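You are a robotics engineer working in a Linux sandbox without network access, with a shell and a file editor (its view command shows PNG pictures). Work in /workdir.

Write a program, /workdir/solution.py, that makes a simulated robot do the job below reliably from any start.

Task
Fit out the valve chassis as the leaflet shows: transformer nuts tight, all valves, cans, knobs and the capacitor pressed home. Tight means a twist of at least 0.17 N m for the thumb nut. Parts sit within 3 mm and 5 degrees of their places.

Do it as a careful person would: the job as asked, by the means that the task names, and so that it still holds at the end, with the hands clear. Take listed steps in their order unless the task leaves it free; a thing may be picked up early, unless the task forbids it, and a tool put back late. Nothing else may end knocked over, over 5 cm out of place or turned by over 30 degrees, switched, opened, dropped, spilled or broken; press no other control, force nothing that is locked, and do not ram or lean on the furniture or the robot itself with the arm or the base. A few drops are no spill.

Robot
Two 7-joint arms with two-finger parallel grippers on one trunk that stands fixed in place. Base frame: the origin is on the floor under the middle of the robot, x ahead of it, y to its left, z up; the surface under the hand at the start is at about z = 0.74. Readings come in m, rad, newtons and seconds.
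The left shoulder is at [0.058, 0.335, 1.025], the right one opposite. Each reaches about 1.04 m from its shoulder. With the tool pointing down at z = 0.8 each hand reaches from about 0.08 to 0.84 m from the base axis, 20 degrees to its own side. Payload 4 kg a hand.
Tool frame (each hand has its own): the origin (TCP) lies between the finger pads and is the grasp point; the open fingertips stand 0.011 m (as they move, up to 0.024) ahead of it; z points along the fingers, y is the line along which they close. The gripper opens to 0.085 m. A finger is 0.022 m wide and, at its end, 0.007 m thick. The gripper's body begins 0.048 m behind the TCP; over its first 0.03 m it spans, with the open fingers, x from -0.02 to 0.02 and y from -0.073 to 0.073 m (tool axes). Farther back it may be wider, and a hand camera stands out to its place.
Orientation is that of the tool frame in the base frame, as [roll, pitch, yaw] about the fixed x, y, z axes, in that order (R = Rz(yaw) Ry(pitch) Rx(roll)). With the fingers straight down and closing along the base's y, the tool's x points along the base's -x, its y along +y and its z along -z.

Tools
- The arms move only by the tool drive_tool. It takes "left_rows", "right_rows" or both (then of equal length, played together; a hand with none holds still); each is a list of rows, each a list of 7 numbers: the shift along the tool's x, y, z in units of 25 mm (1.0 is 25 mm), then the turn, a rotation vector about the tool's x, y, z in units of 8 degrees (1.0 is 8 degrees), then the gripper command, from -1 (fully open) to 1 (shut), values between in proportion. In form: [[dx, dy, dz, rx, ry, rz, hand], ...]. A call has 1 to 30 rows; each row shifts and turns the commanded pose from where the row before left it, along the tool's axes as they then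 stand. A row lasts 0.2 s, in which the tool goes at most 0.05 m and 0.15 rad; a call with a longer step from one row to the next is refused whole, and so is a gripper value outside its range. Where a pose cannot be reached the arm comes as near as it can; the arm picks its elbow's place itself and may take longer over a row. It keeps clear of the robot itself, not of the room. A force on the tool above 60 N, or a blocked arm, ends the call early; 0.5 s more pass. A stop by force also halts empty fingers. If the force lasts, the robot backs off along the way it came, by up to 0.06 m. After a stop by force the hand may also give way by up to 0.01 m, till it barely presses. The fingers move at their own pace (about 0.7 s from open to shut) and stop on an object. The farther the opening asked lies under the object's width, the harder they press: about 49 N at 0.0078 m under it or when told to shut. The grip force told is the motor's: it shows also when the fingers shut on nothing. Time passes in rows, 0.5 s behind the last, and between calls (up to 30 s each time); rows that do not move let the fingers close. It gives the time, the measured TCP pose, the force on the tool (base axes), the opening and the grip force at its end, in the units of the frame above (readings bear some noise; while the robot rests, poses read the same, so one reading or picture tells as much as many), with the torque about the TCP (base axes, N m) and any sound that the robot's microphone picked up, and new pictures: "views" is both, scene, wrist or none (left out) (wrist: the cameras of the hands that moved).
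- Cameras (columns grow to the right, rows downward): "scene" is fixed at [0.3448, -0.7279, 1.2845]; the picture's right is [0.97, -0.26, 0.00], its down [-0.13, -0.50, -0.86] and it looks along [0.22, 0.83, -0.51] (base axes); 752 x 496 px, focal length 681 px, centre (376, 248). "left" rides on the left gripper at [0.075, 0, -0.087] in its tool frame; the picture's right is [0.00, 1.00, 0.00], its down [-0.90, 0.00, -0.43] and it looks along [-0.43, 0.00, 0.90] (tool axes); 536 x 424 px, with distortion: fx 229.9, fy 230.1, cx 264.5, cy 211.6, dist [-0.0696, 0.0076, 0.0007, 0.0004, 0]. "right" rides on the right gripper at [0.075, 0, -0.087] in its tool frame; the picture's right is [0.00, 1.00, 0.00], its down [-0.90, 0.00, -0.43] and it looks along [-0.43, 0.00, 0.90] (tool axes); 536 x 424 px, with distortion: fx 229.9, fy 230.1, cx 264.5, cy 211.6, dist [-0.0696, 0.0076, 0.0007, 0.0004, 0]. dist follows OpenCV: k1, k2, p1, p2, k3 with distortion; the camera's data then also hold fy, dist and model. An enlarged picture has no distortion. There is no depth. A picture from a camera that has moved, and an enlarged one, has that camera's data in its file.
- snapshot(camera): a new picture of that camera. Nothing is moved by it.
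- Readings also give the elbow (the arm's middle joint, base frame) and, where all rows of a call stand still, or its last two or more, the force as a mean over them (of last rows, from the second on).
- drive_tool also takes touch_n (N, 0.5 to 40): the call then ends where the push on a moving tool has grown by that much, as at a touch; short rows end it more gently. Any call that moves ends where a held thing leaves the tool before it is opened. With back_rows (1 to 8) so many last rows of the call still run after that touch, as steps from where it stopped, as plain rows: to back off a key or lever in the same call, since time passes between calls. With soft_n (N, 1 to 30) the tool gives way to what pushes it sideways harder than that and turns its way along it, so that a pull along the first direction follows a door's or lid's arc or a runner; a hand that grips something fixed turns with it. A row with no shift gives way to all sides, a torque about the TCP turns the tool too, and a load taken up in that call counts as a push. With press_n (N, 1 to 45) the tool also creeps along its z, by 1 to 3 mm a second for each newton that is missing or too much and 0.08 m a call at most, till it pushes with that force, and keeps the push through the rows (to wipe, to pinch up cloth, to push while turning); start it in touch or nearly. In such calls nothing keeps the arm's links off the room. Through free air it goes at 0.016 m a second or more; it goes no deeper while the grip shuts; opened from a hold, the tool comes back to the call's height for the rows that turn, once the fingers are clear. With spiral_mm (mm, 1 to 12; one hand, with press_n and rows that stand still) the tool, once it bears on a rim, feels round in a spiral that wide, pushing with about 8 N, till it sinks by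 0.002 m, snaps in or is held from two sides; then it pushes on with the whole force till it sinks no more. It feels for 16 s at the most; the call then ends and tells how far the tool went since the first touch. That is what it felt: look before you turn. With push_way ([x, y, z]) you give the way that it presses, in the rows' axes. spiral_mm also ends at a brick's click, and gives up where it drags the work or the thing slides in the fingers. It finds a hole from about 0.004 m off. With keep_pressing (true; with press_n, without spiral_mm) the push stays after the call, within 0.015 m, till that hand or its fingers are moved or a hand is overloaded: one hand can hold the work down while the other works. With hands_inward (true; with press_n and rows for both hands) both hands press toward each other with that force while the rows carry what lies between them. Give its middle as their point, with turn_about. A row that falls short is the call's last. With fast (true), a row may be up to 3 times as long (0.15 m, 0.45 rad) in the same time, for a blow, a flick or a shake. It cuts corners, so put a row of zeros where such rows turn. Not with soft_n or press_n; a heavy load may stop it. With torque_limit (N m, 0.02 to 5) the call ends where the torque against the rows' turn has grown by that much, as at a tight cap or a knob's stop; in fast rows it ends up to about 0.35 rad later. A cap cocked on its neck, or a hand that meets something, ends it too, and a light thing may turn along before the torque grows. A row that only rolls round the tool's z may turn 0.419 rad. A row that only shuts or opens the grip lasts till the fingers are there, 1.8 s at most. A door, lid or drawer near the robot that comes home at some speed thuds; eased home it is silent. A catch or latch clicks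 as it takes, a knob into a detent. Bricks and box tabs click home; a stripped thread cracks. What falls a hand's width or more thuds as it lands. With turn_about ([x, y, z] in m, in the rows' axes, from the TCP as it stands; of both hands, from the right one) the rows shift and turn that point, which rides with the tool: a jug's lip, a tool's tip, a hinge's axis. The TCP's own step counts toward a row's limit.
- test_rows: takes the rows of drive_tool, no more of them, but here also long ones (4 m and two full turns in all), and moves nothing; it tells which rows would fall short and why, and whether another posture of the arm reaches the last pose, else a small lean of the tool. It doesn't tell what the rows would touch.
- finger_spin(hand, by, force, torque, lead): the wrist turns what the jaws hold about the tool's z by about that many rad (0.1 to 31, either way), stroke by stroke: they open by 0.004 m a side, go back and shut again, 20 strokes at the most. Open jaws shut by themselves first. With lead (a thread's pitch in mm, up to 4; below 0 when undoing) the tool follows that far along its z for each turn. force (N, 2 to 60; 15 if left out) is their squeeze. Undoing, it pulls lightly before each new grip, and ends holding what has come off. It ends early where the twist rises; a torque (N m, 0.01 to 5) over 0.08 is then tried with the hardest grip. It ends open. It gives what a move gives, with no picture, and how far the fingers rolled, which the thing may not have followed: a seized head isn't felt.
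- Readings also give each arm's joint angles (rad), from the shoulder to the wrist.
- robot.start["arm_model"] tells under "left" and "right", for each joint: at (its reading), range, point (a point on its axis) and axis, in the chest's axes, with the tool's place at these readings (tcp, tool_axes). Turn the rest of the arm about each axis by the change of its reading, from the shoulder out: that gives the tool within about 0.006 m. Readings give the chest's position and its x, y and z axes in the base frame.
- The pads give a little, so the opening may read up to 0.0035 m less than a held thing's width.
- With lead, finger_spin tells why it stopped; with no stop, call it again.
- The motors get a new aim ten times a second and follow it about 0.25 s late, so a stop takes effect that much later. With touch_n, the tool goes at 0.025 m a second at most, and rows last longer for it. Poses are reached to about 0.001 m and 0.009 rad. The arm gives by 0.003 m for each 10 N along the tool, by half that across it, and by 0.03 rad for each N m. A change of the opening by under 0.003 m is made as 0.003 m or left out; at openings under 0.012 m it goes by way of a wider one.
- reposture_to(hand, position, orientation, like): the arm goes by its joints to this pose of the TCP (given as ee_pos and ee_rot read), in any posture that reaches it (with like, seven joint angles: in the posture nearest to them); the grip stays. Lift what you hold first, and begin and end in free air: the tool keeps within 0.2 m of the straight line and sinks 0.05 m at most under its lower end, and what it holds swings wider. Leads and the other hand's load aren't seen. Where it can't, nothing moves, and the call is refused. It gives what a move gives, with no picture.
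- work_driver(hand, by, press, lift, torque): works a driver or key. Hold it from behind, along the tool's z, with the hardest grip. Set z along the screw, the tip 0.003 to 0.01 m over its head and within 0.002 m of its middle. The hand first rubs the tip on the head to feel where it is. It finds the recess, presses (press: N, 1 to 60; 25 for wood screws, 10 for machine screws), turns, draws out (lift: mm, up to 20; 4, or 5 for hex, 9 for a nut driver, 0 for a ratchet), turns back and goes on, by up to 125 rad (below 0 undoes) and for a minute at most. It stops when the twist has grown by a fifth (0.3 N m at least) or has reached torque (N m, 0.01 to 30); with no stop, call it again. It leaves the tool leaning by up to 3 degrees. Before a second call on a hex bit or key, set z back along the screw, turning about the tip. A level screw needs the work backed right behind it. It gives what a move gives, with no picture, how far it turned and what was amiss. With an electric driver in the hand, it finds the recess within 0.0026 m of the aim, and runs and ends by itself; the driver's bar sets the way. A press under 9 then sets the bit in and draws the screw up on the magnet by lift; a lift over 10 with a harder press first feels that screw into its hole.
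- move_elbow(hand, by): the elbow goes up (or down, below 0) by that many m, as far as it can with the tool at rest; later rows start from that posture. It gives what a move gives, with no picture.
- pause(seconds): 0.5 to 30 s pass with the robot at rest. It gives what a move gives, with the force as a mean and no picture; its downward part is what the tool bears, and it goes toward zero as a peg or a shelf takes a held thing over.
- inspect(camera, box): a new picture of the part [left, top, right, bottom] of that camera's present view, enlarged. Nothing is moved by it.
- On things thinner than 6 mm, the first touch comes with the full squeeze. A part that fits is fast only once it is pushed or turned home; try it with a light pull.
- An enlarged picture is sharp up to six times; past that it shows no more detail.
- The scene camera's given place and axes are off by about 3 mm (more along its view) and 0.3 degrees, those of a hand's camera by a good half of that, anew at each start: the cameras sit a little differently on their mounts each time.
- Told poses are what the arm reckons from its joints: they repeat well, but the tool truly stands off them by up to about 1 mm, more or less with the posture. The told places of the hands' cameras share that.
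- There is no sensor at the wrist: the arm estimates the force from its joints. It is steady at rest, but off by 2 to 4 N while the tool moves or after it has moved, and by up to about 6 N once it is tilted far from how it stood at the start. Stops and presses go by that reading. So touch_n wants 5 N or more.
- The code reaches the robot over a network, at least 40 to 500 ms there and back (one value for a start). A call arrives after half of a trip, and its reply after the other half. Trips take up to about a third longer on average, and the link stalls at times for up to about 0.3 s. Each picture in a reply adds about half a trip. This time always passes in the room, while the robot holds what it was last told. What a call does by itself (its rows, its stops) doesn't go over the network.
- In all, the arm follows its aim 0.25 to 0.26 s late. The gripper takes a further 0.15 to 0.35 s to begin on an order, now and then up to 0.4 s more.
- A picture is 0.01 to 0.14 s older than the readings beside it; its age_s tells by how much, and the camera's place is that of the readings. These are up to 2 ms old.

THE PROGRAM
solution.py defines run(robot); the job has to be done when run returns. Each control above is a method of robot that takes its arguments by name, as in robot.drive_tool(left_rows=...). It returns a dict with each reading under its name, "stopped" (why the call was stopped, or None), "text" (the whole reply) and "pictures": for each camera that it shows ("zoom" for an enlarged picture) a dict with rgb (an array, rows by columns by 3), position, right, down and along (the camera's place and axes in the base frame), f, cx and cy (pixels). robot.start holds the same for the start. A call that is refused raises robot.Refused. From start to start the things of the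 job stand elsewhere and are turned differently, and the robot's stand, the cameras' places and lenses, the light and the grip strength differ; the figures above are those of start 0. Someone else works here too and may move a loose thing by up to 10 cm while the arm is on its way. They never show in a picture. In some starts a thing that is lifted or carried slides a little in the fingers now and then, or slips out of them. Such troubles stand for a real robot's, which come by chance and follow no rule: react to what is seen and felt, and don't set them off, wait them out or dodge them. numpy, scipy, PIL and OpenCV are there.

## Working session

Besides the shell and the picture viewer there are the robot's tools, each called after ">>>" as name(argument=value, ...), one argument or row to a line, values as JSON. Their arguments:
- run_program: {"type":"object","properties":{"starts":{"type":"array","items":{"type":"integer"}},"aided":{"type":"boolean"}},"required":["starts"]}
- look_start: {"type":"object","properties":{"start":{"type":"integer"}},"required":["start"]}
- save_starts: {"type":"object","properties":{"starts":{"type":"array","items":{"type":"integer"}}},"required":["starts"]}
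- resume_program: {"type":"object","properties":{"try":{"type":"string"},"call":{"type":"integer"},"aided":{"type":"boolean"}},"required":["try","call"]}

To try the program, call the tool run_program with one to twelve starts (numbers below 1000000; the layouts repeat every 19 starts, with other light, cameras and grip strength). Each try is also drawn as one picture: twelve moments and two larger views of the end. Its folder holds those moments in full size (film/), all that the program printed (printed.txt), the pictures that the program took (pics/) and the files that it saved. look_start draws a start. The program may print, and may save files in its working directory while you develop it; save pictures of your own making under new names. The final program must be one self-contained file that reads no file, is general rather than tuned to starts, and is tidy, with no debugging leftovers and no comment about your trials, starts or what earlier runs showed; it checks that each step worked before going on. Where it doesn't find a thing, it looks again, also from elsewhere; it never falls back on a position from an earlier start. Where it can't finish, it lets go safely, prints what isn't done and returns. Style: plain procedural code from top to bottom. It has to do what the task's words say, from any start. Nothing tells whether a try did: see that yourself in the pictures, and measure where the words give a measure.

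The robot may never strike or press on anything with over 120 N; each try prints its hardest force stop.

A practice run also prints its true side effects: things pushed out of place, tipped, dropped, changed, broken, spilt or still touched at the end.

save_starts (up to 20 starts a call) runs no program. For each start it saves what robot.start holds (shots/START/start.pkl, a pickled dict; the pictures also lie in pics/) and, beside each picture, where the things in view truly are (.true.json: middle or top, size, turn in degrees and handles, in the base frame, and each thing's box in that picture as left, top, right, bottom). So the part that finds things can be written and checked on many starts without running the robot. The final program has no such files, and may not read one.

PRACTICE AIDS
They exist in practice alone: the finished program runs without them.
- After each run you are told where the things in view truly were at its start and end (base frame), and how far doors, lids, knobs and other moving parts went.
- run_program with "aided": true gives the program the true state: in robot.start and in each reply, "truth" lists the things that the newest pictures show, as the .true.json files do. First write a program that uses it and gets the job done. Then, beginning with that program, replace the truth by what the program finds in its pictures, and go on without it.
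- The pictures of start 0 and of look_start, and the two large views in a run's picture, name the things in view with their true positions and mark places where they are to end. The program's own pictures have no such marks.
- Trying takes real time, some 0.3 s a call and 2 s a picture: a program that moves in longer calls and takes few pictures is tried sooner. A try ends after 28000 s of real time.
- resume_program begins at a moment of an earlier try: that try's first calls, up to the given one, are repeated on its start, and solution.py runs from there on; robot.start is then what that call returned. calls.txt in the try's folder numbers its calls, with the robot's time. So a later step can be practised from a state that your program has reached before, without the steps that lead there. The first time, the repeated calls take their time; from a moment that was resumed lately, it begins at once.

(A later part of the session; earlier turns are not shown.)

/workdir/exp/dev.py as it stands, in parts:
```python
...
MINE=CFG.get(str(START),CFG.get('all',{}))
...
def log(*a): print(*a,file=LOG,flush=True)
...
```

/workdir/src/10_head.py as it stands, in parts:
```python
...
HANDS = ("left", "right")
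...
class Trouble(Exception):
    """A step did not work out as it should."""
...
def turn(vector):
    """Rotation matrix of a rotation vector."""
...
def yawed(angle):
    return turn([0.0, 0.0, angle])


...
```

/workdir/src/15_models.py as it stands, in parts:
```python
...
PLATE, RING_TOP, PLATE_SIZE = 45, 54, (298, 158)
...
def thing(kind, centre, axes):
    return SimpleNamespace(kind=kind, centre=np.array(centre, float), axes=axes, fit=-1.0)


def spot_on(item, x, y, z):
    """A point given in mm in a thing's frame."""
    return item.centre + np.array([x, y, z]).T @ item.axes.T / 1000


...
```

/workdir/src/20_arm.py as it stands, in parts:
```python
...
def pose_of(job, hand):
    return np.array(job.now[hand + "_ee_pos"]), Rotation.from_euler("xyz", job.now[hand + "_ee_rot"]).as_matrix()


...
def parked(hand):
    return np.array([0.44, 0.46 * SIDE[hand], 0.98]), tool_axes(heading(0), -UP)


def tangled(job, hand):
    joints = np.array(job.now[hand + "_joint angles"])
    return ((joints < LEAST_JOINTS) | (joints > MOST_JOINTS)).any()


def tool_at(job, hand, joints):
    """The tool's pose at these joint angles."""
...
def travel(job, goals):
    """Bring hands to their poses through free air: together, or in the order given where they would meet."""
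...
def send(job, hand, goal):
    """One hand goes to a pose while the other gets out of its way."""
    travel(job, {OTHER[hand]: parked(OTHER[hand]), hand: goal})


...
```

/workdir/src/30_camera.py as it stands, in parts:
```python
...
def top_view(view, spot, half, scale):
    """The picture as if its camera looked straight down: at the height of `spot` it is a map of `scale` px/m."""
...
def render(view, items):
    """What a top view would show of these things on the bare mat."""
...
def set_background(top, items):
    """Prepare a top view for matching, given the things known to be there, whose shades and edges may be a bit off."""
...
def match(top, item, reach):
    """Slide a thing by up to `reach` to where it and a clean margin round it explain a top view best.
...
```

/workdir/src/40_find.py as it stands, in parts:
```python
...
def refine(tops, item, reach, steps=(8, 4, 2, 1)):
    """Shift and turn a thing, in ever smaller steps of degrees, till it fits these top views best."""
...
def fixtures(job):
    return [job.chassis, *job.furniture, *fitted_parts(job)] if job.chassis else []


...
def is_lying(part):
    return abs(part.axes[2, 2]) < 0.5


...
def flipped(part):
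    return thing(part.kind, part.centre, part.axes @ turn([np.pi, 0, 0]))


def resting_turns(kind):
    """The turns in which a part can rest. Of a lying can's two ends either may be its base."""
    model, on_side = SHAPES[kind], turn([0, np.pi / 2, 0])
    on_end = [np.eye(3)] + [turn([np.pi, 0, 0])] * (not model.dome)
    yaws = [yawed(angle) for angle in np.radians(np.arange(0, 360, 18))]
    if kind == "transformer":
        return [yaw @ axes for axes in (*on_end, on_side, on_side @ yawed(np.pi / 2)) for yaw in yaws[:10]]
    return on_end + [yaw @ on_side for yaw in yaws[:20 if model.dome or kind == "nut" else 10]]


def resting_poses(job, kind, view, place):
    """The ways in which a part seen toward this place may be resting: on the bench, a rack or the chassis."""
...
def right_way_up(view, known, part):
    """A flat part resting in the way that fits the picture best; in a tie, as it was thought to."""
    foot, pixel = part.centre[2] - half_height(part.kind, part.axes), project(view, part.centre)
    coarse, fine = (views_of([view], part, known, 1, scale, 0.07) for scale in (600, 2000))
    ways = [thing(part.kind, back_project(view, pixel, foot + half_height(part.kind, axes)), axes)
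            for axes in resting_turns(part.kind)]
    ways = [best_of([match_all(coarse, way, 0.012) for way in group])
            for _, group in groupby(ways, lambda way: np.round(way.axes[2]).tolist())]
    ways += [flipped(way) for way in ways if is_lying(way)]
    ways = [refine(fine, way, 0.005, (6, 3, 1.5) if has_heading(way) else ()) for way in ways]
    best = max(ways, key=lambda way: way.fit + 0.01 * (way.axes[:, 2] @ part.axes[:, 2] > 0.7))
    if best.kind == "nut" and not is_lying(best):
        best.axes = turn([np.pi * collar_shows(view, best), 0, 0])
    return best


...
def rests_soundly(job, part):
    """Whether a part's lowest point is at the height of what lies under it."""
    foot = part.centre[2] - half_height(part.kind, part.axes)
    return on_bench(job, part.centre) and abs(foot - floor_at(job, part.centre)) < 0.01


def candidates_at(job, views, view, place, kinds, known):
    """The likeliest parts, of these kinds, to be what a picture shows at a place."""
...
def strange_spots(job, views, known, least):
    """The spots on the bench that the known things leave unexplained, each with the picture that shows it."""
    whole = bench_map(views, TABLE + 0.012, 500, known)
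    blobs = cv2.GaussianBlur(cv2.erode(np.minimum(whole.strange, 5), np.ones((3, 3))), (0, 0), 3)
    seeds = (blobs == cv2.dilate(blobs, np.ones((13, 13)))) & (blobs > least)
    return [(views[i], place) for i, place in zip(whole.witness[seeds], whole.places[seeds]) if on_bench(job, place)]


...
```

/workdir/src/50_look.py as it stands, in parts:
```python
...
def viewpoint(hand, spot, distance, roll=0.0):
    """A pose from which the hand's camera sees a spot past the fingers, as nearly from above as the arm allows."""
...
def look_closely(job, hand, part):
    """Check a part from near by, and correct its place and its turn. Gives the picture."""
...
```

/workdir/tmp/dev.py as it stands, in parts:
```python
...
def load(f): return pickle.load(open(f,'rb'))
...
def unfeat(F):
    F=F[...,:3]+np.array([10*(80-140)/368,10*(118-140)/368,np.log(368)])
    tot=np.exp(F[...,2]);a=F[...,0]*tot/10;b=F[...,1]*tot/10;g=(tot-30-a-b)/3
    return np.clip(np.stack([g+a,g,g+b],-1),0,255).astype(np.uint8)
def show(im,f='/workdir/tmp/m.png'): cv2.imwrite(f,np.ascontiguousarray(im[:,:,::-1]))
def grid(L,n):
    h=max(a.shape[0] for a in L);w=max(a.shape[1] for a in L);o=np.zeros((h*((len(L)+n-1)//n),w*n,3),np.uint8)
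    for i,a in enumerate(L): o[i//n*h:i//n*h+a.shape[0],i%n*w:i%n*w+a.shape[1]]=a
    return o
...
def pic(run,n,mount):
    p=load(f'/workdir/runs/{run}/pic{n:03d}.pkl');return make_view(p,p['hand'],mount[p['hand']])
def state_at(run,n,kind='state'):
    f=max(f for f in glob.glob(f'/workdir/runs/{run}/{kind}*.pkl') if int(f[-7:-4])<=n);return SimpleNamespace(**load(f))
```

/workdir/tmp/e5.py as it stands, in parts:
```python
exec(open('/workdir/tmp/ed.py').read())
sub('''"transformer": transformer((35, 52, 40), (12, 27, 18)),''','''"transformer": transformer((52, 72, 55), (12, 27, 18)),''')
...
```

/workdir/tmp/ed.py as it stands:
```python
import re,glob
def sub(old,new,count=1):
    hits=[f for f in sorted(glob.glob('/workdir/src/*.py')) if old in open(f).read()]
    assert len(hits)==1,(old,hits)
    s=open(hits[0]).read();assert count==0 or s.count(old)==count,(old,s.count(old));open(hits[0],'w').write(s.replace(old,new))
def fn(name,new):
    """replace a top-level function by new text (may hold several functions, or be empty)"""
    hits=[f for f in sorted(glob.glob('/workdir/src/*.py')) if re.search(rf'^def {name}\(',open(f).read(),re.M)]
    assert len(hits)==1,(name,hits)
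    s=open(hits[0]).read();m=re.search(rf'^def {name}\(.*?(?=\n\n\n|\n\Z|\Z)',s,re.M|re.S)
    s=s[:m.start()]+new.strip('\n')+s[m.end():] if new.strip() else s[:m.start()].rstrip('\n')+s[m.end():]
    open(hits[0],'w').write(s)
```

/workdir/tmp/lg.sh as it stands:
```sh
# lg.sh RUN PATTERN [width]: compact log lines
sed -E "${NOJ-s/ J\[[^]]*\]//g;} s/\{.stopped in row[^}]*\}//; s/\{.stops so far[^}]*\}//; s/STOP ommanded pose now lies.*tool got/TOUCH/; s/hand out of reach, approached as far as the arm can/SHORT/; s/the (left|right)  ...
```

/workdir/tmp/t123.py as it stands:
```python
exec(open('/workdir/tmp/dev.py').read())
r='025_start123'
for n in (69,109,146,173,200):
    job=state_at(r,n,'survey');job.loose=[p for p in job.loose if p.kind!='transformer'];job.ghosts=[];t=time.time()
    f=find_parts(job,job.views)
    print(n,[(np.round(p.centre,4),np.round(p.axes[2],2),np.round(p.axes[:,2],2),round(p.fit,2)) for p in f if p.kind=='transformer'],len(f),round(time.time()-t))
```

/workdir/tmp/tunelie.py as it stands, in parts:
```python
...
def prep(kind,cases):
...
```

```bash
cd /workdir && cat tmp/crops.py | head -20; cat tmp/tunelie.py | head -40; cat > tmp/v.py <<'EOF'
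exec(open('/workdir/tmp/dev.py').read())
r='025_start123'
L=[load(f'/workdir/runs/{r}/pic{n:03d}.pkl')['rgb'] for n in (71,73,75,77,111,114)]
show(grid([cv2.resize(a,None,fx=.75,fy=.75) for a in L],3))
EOF
python3 tmp/v.py
```

```text
import sys
exec(open('/workdir/tmp/dev.py').read())
# crops.py RUN cols n... : middle of close looks, held part of approach pictures
L=[]
for n in map(int,sys.argv[3:]):
    p=load(f'/workdir/runs/{sys.argv[1]}/pic{n:03d}.pkl');im=p['rgb'];h,w=im.shape[:2]
    c=im[int(h*.42):int(h*.42)+180,w//2-100:w//2+100] if 'approach' in p['fn'] else im[h//2-90:h//2+90,w//2-100:w//2+100]
    c=cv2.resize(c,(260,234),interpolation=cv2.INTER_AREA);cv2.putText(c,str(n),(3,14),0,.5,(255,255,0),1);L.append(c)
show(grid(L,int(sys.argv[2])))
exec(open('/workdir/tmp/dev.py').read())
def ly(kind,c,a): return thing(kind,c,yawed(np.radians(a))@turn([0,np.pi/2,0]))
K=[('021_start57','449',(.537,.29,.753),80),('021_start62','445',(.621,.222,.753),140),('024_start117','171',(.7005,.479,.753),-90),('024_start117','p173',(.7005,.479,.753),-90),('024_start117','p175',(.7005,.479,.753),-90),
('024_start117','285',(.605,-.018,.798),155),('024_start117','336',(.621,-.014,.798),168),('025_start120','333',(.577,-.047,.798),-50),('025_start120','p337',(.577,-.047,.798),-50),('025_start120','369',(.5766,-.053,.798),-48),('025_start120','412',(.5766,-.053,.798),-48),
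('025_start122','354',(.564,-.034,.798),85),('025_start122','386',(.564,-.034,.798),85),('025_start122','p388',(.564,-.034,.798),85),('025_start122','p390',(.564,-.034,.798),85)]
T=[('025_start123',s,(.78,.327,.766),a) for s,a in (('69',-137),('p71',-137),('p73',-137),('p75',-137),('109',-143),('146',-143))]
def prep(kind,cases):
    out=[]
    for r,s,c,a in cases:
        part=ly(kind,c,a)
        if s[0]=='p': job=state_at(r,int(s[1:]));views=[pic(r,int(s[1:]),job.mount)]
        else: job=state_at(r,int(s),'survey');views=job.views
        known=fixtures(job)+[p for p in job.loose if p.kind!=kind]
        out.append((part,views_of(views,part,known,2,1000)))
    return out
def test(kind,data,name):
    f=[refine(t,p,.008,(12,6,3)) for p,t in data];w=[refine(t,thing(kind,p.centre,yawed(.7)@p.axes),.008,()).fit for p,t in data]
    print(name,' '.join(f'{x.fit:.2f}'[1:] for x in f),'| mean',round(np.mean([x.fit for x in f]),2),'margin',' '.join(f'{100*(x.fit-y):.0f}' for x,y in zip(f,w)))
if __name__=='__main__':
    D=prep('knob',K)
    for side,face in [((195,200,160),(190,185,145)),((205,203,172),(190,185,145)),((190,188,158),(170,165,130)),((180,180,150),(170,165,130)),((190,186,150),(160,155,120)),((200,196,160),(150,148,115)),((175,172,138),(150,148,115))]:
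        SHAPES['knob']=knob(side,face,(45,58,18));test('knob',D,(side,face))
    D=prep('transformer',T)
    print([unfeat(top_view(v,np.array([.78,.327,.792]),.008,1000).image).reshape(-1,3).mean(0).round() for v in [pic('025_start123',n,state_at('025_start123',n).mount) for n in (71,73,75)]])
    for side,face in [((35,52,40),(12,27,18)),((52,72,55),(12,27,18)),((62,85,66),(12,27,18)),((68,92,72),(25,45,32))]:
        SHAPES['transformer']=transformer(side,face);test('transformer',D,(side,face))
```

View /workdir/tmp/m.png

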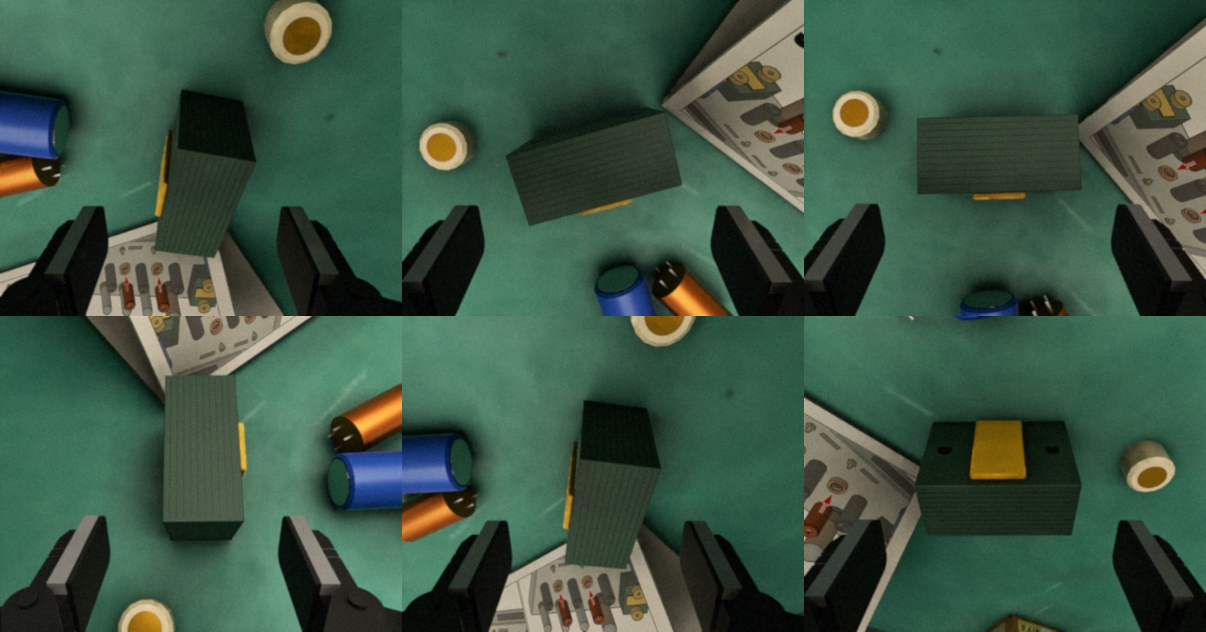

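```bash
cd /workdir && cat > tmp/v.py <<'EOF'
__name__='x'
exec(open('/workdir/tmp/tunelie.py').read())
T=[('025_start123',s,(.78,.327,.766),a) for s,a in (('69',-137),('p71',-137),('p73',-137),('p75',-137),('p77',-137),('109',-143),('p111',-143))]
D=prep('transformer',T)
L=[]
for p,t in D:
    f=refine(t,p,.012,(12,6,3));print(f.centre,f.fit,f.axes[:,2])
    L+=[unfeat(t[0].image),unfeat(render(t[0],[f]))]
show(grid(L,6))
EOF
python3 tmp/v.py
```

```text
[0.7768 0.3277 0.766 ] 0.7019715905189514 [-0.6947 -0.7193  0.    ]
[0.7769 0.3268 0.766 ] 0.5765988230705261 [-0.6947 -0.7193  0.    ]
[0.7775 0.3271 0.766 ] 0.775762677192688 [-0.6947 -0.7193  0.    ]
[0.7773 0.3262 0.766 ] 0.6859428286552429 [-0.6947 -0.7193  0.    ]
[0.777  0.3259 0.766 ] 0.6075737476348877 [-0.7314 -0.682   0.    ]
[0.781  0.3279 0.766 ] 0.7092636823654175 [-0.7986 -0.6018  0.    ]
[0.7812 0.3271 0.766 ] 0.5708819031715393 [-0.829  -0.5592  0.    ]
```

View /workdir/tmp/m.png

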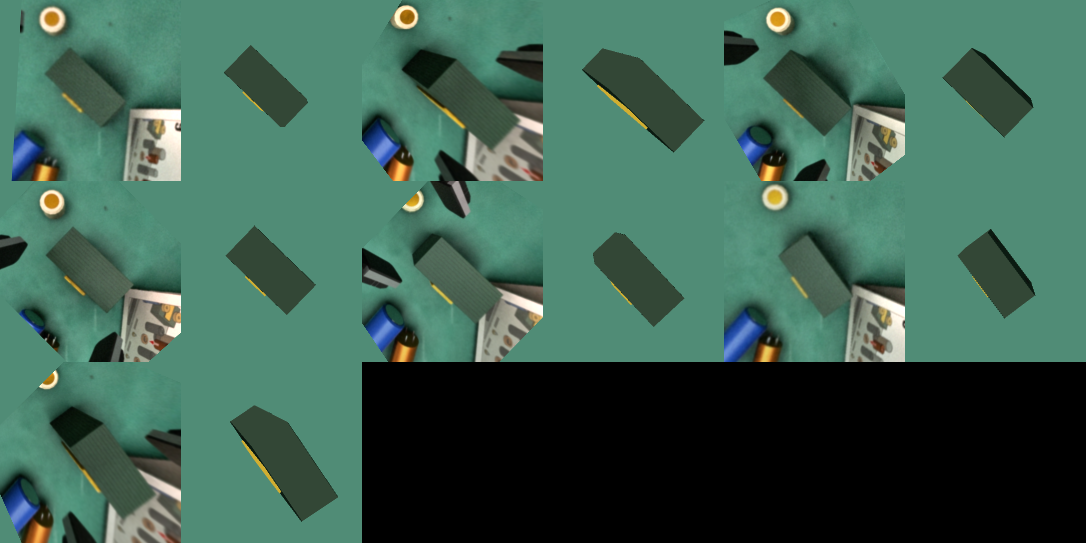

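```bash
cd /workdir && cat > tmp/v.py <<'EOF'
exec(open('/workdir/tmp/dev.py').read())
r='025_start123'
job=state_at(r,69,'survey');job.loose=[p for p in job.loose if p.kind!='transformer'];job.ghosts=[]
known=fixtures(job)+job.loose
for view,place in strange_spots(job,job.views,known,.4):
    if np.linalg.norm(place[:2]-[.777,.327])<.06:
        top=set_background(top_view(view,place,.11,330),known)
        m=sorted([match(top,p,.022) for p in resting_poses(job,'transformer',view,place)],key=lambda p:-p.fit)
        print(place,[(round(p.fit,2),np.round(p.axes[2]).tolist(),rests_soundly(job,p),np.round(p.centre[:2],3)) for p in m[:3]])
        print('   ',[(round(p.fit,2),np.round(p.axes[2]).tolist(),np.round(p.axes[:,2],1)) for p in candidates_at(job,job.views,view,place,['transformer'],known)])
EOF
python3 tmp/v.py
```

```text
[0.764 0.318 0.752] [(0.46, [0.0, 0.0, 1.0], True, array([0.769, 0.327])), (0.46, [0.0, 0.0, 1.0], True, array([0.773, 0.326])), (0.45, [0.0, 0.0, 1.0], True, array([0.776, 0.323]))]
    [(0.37, [-1.0, 0.0, 0.0], array([0.7, 0.7, 0. ])), (0.42, [0.0, 0.0, 1.0], array([0., 0., 1.]))]
```

```bash
cd /workdir && cat > tmp/e6.py <<'EOF'
exec(open('/workdir/tmp/ed.py').read())
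sub('''        return [yaw @ axes for axes in (*on_end, on_side, on_side @ yawed(np.pi / 2)) for yaw in yaws[:10]]''',
'''        return ([yaw @ axes for axes in on_end for yaw in yaws[:10]]
                + [yaw @ axes for axes in (on_side, on_side @ yawed(np.pi / 2)) for yaw in yaws])''')
EOF
python3 tmp/e6.py; (python3 tmp/t123.py &  python3 tmp/evalflat.py 025_start123; wait)
```

```text
start123 37 tran ? -> U  U0.83 D-1.91 L-0.38 L-0.78 L-1.40 L-1.14  
start123 71 tran ? -> D  U0.41 D0.51 L0.44 L0.39 L0.35 L0.20  
start123 73 tran ? -> L  U0.33 D0.55 L0.76 L0.65 L0.47 L0.37 [-0.7 -0.7] 
start123 75 tran ? -> L  U0.41 D0.54 L0.68 L0.59 L0.58 L0.49 [-0.7 -0.7] 
start123 77 tran ? -> D  U0.36 D0.49 L0.46 L0.45 L0.49 L0.45  
start123 111 tran ? -> D  U0.40 D0.54 L0.52 L-1.00 L0.29 L-1.00  
start123 114 tran ? -> U  U0.49 D-1.13 L0.30 L-0.70 L-1.07 L-1.00  
start123 117 tran ? -> D  U0.40 D0.56 L0.44 L0.51 L0.33 L0.26  
69 [(array([0.7765, 0.3276, 0.766 ]), array([-1.,  0.,  0.]), array([-0.69, -0.73,  0.  ]), 0.7)] 18 13
109 [(array([0.781 , 0.3277, 0.766 ]), array([-1.,  0.,  0.]), array([-0.79, -0.61,  0.  ]), 0.71)] 18 14
146 [(array([0.7817, 0.3282, 0.766 ]), array([-1.,  0.,  0.]), array([-0.81, -0.59,  0.  ]), 0.65)] 18 12
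173 [(array([0.7808, 0.3284, 0.766 ]), array([-1.,  0.,  0.]), array([-0.79, -0.61,  0.  ]), 0.68)] 18 12
200 [(array([0.7812, 0.3281, 0.766 ]), array([-1.,  0.,  0.]), array([-0.81, -0.59,  0.  ]), 0.7)] 18 12
```

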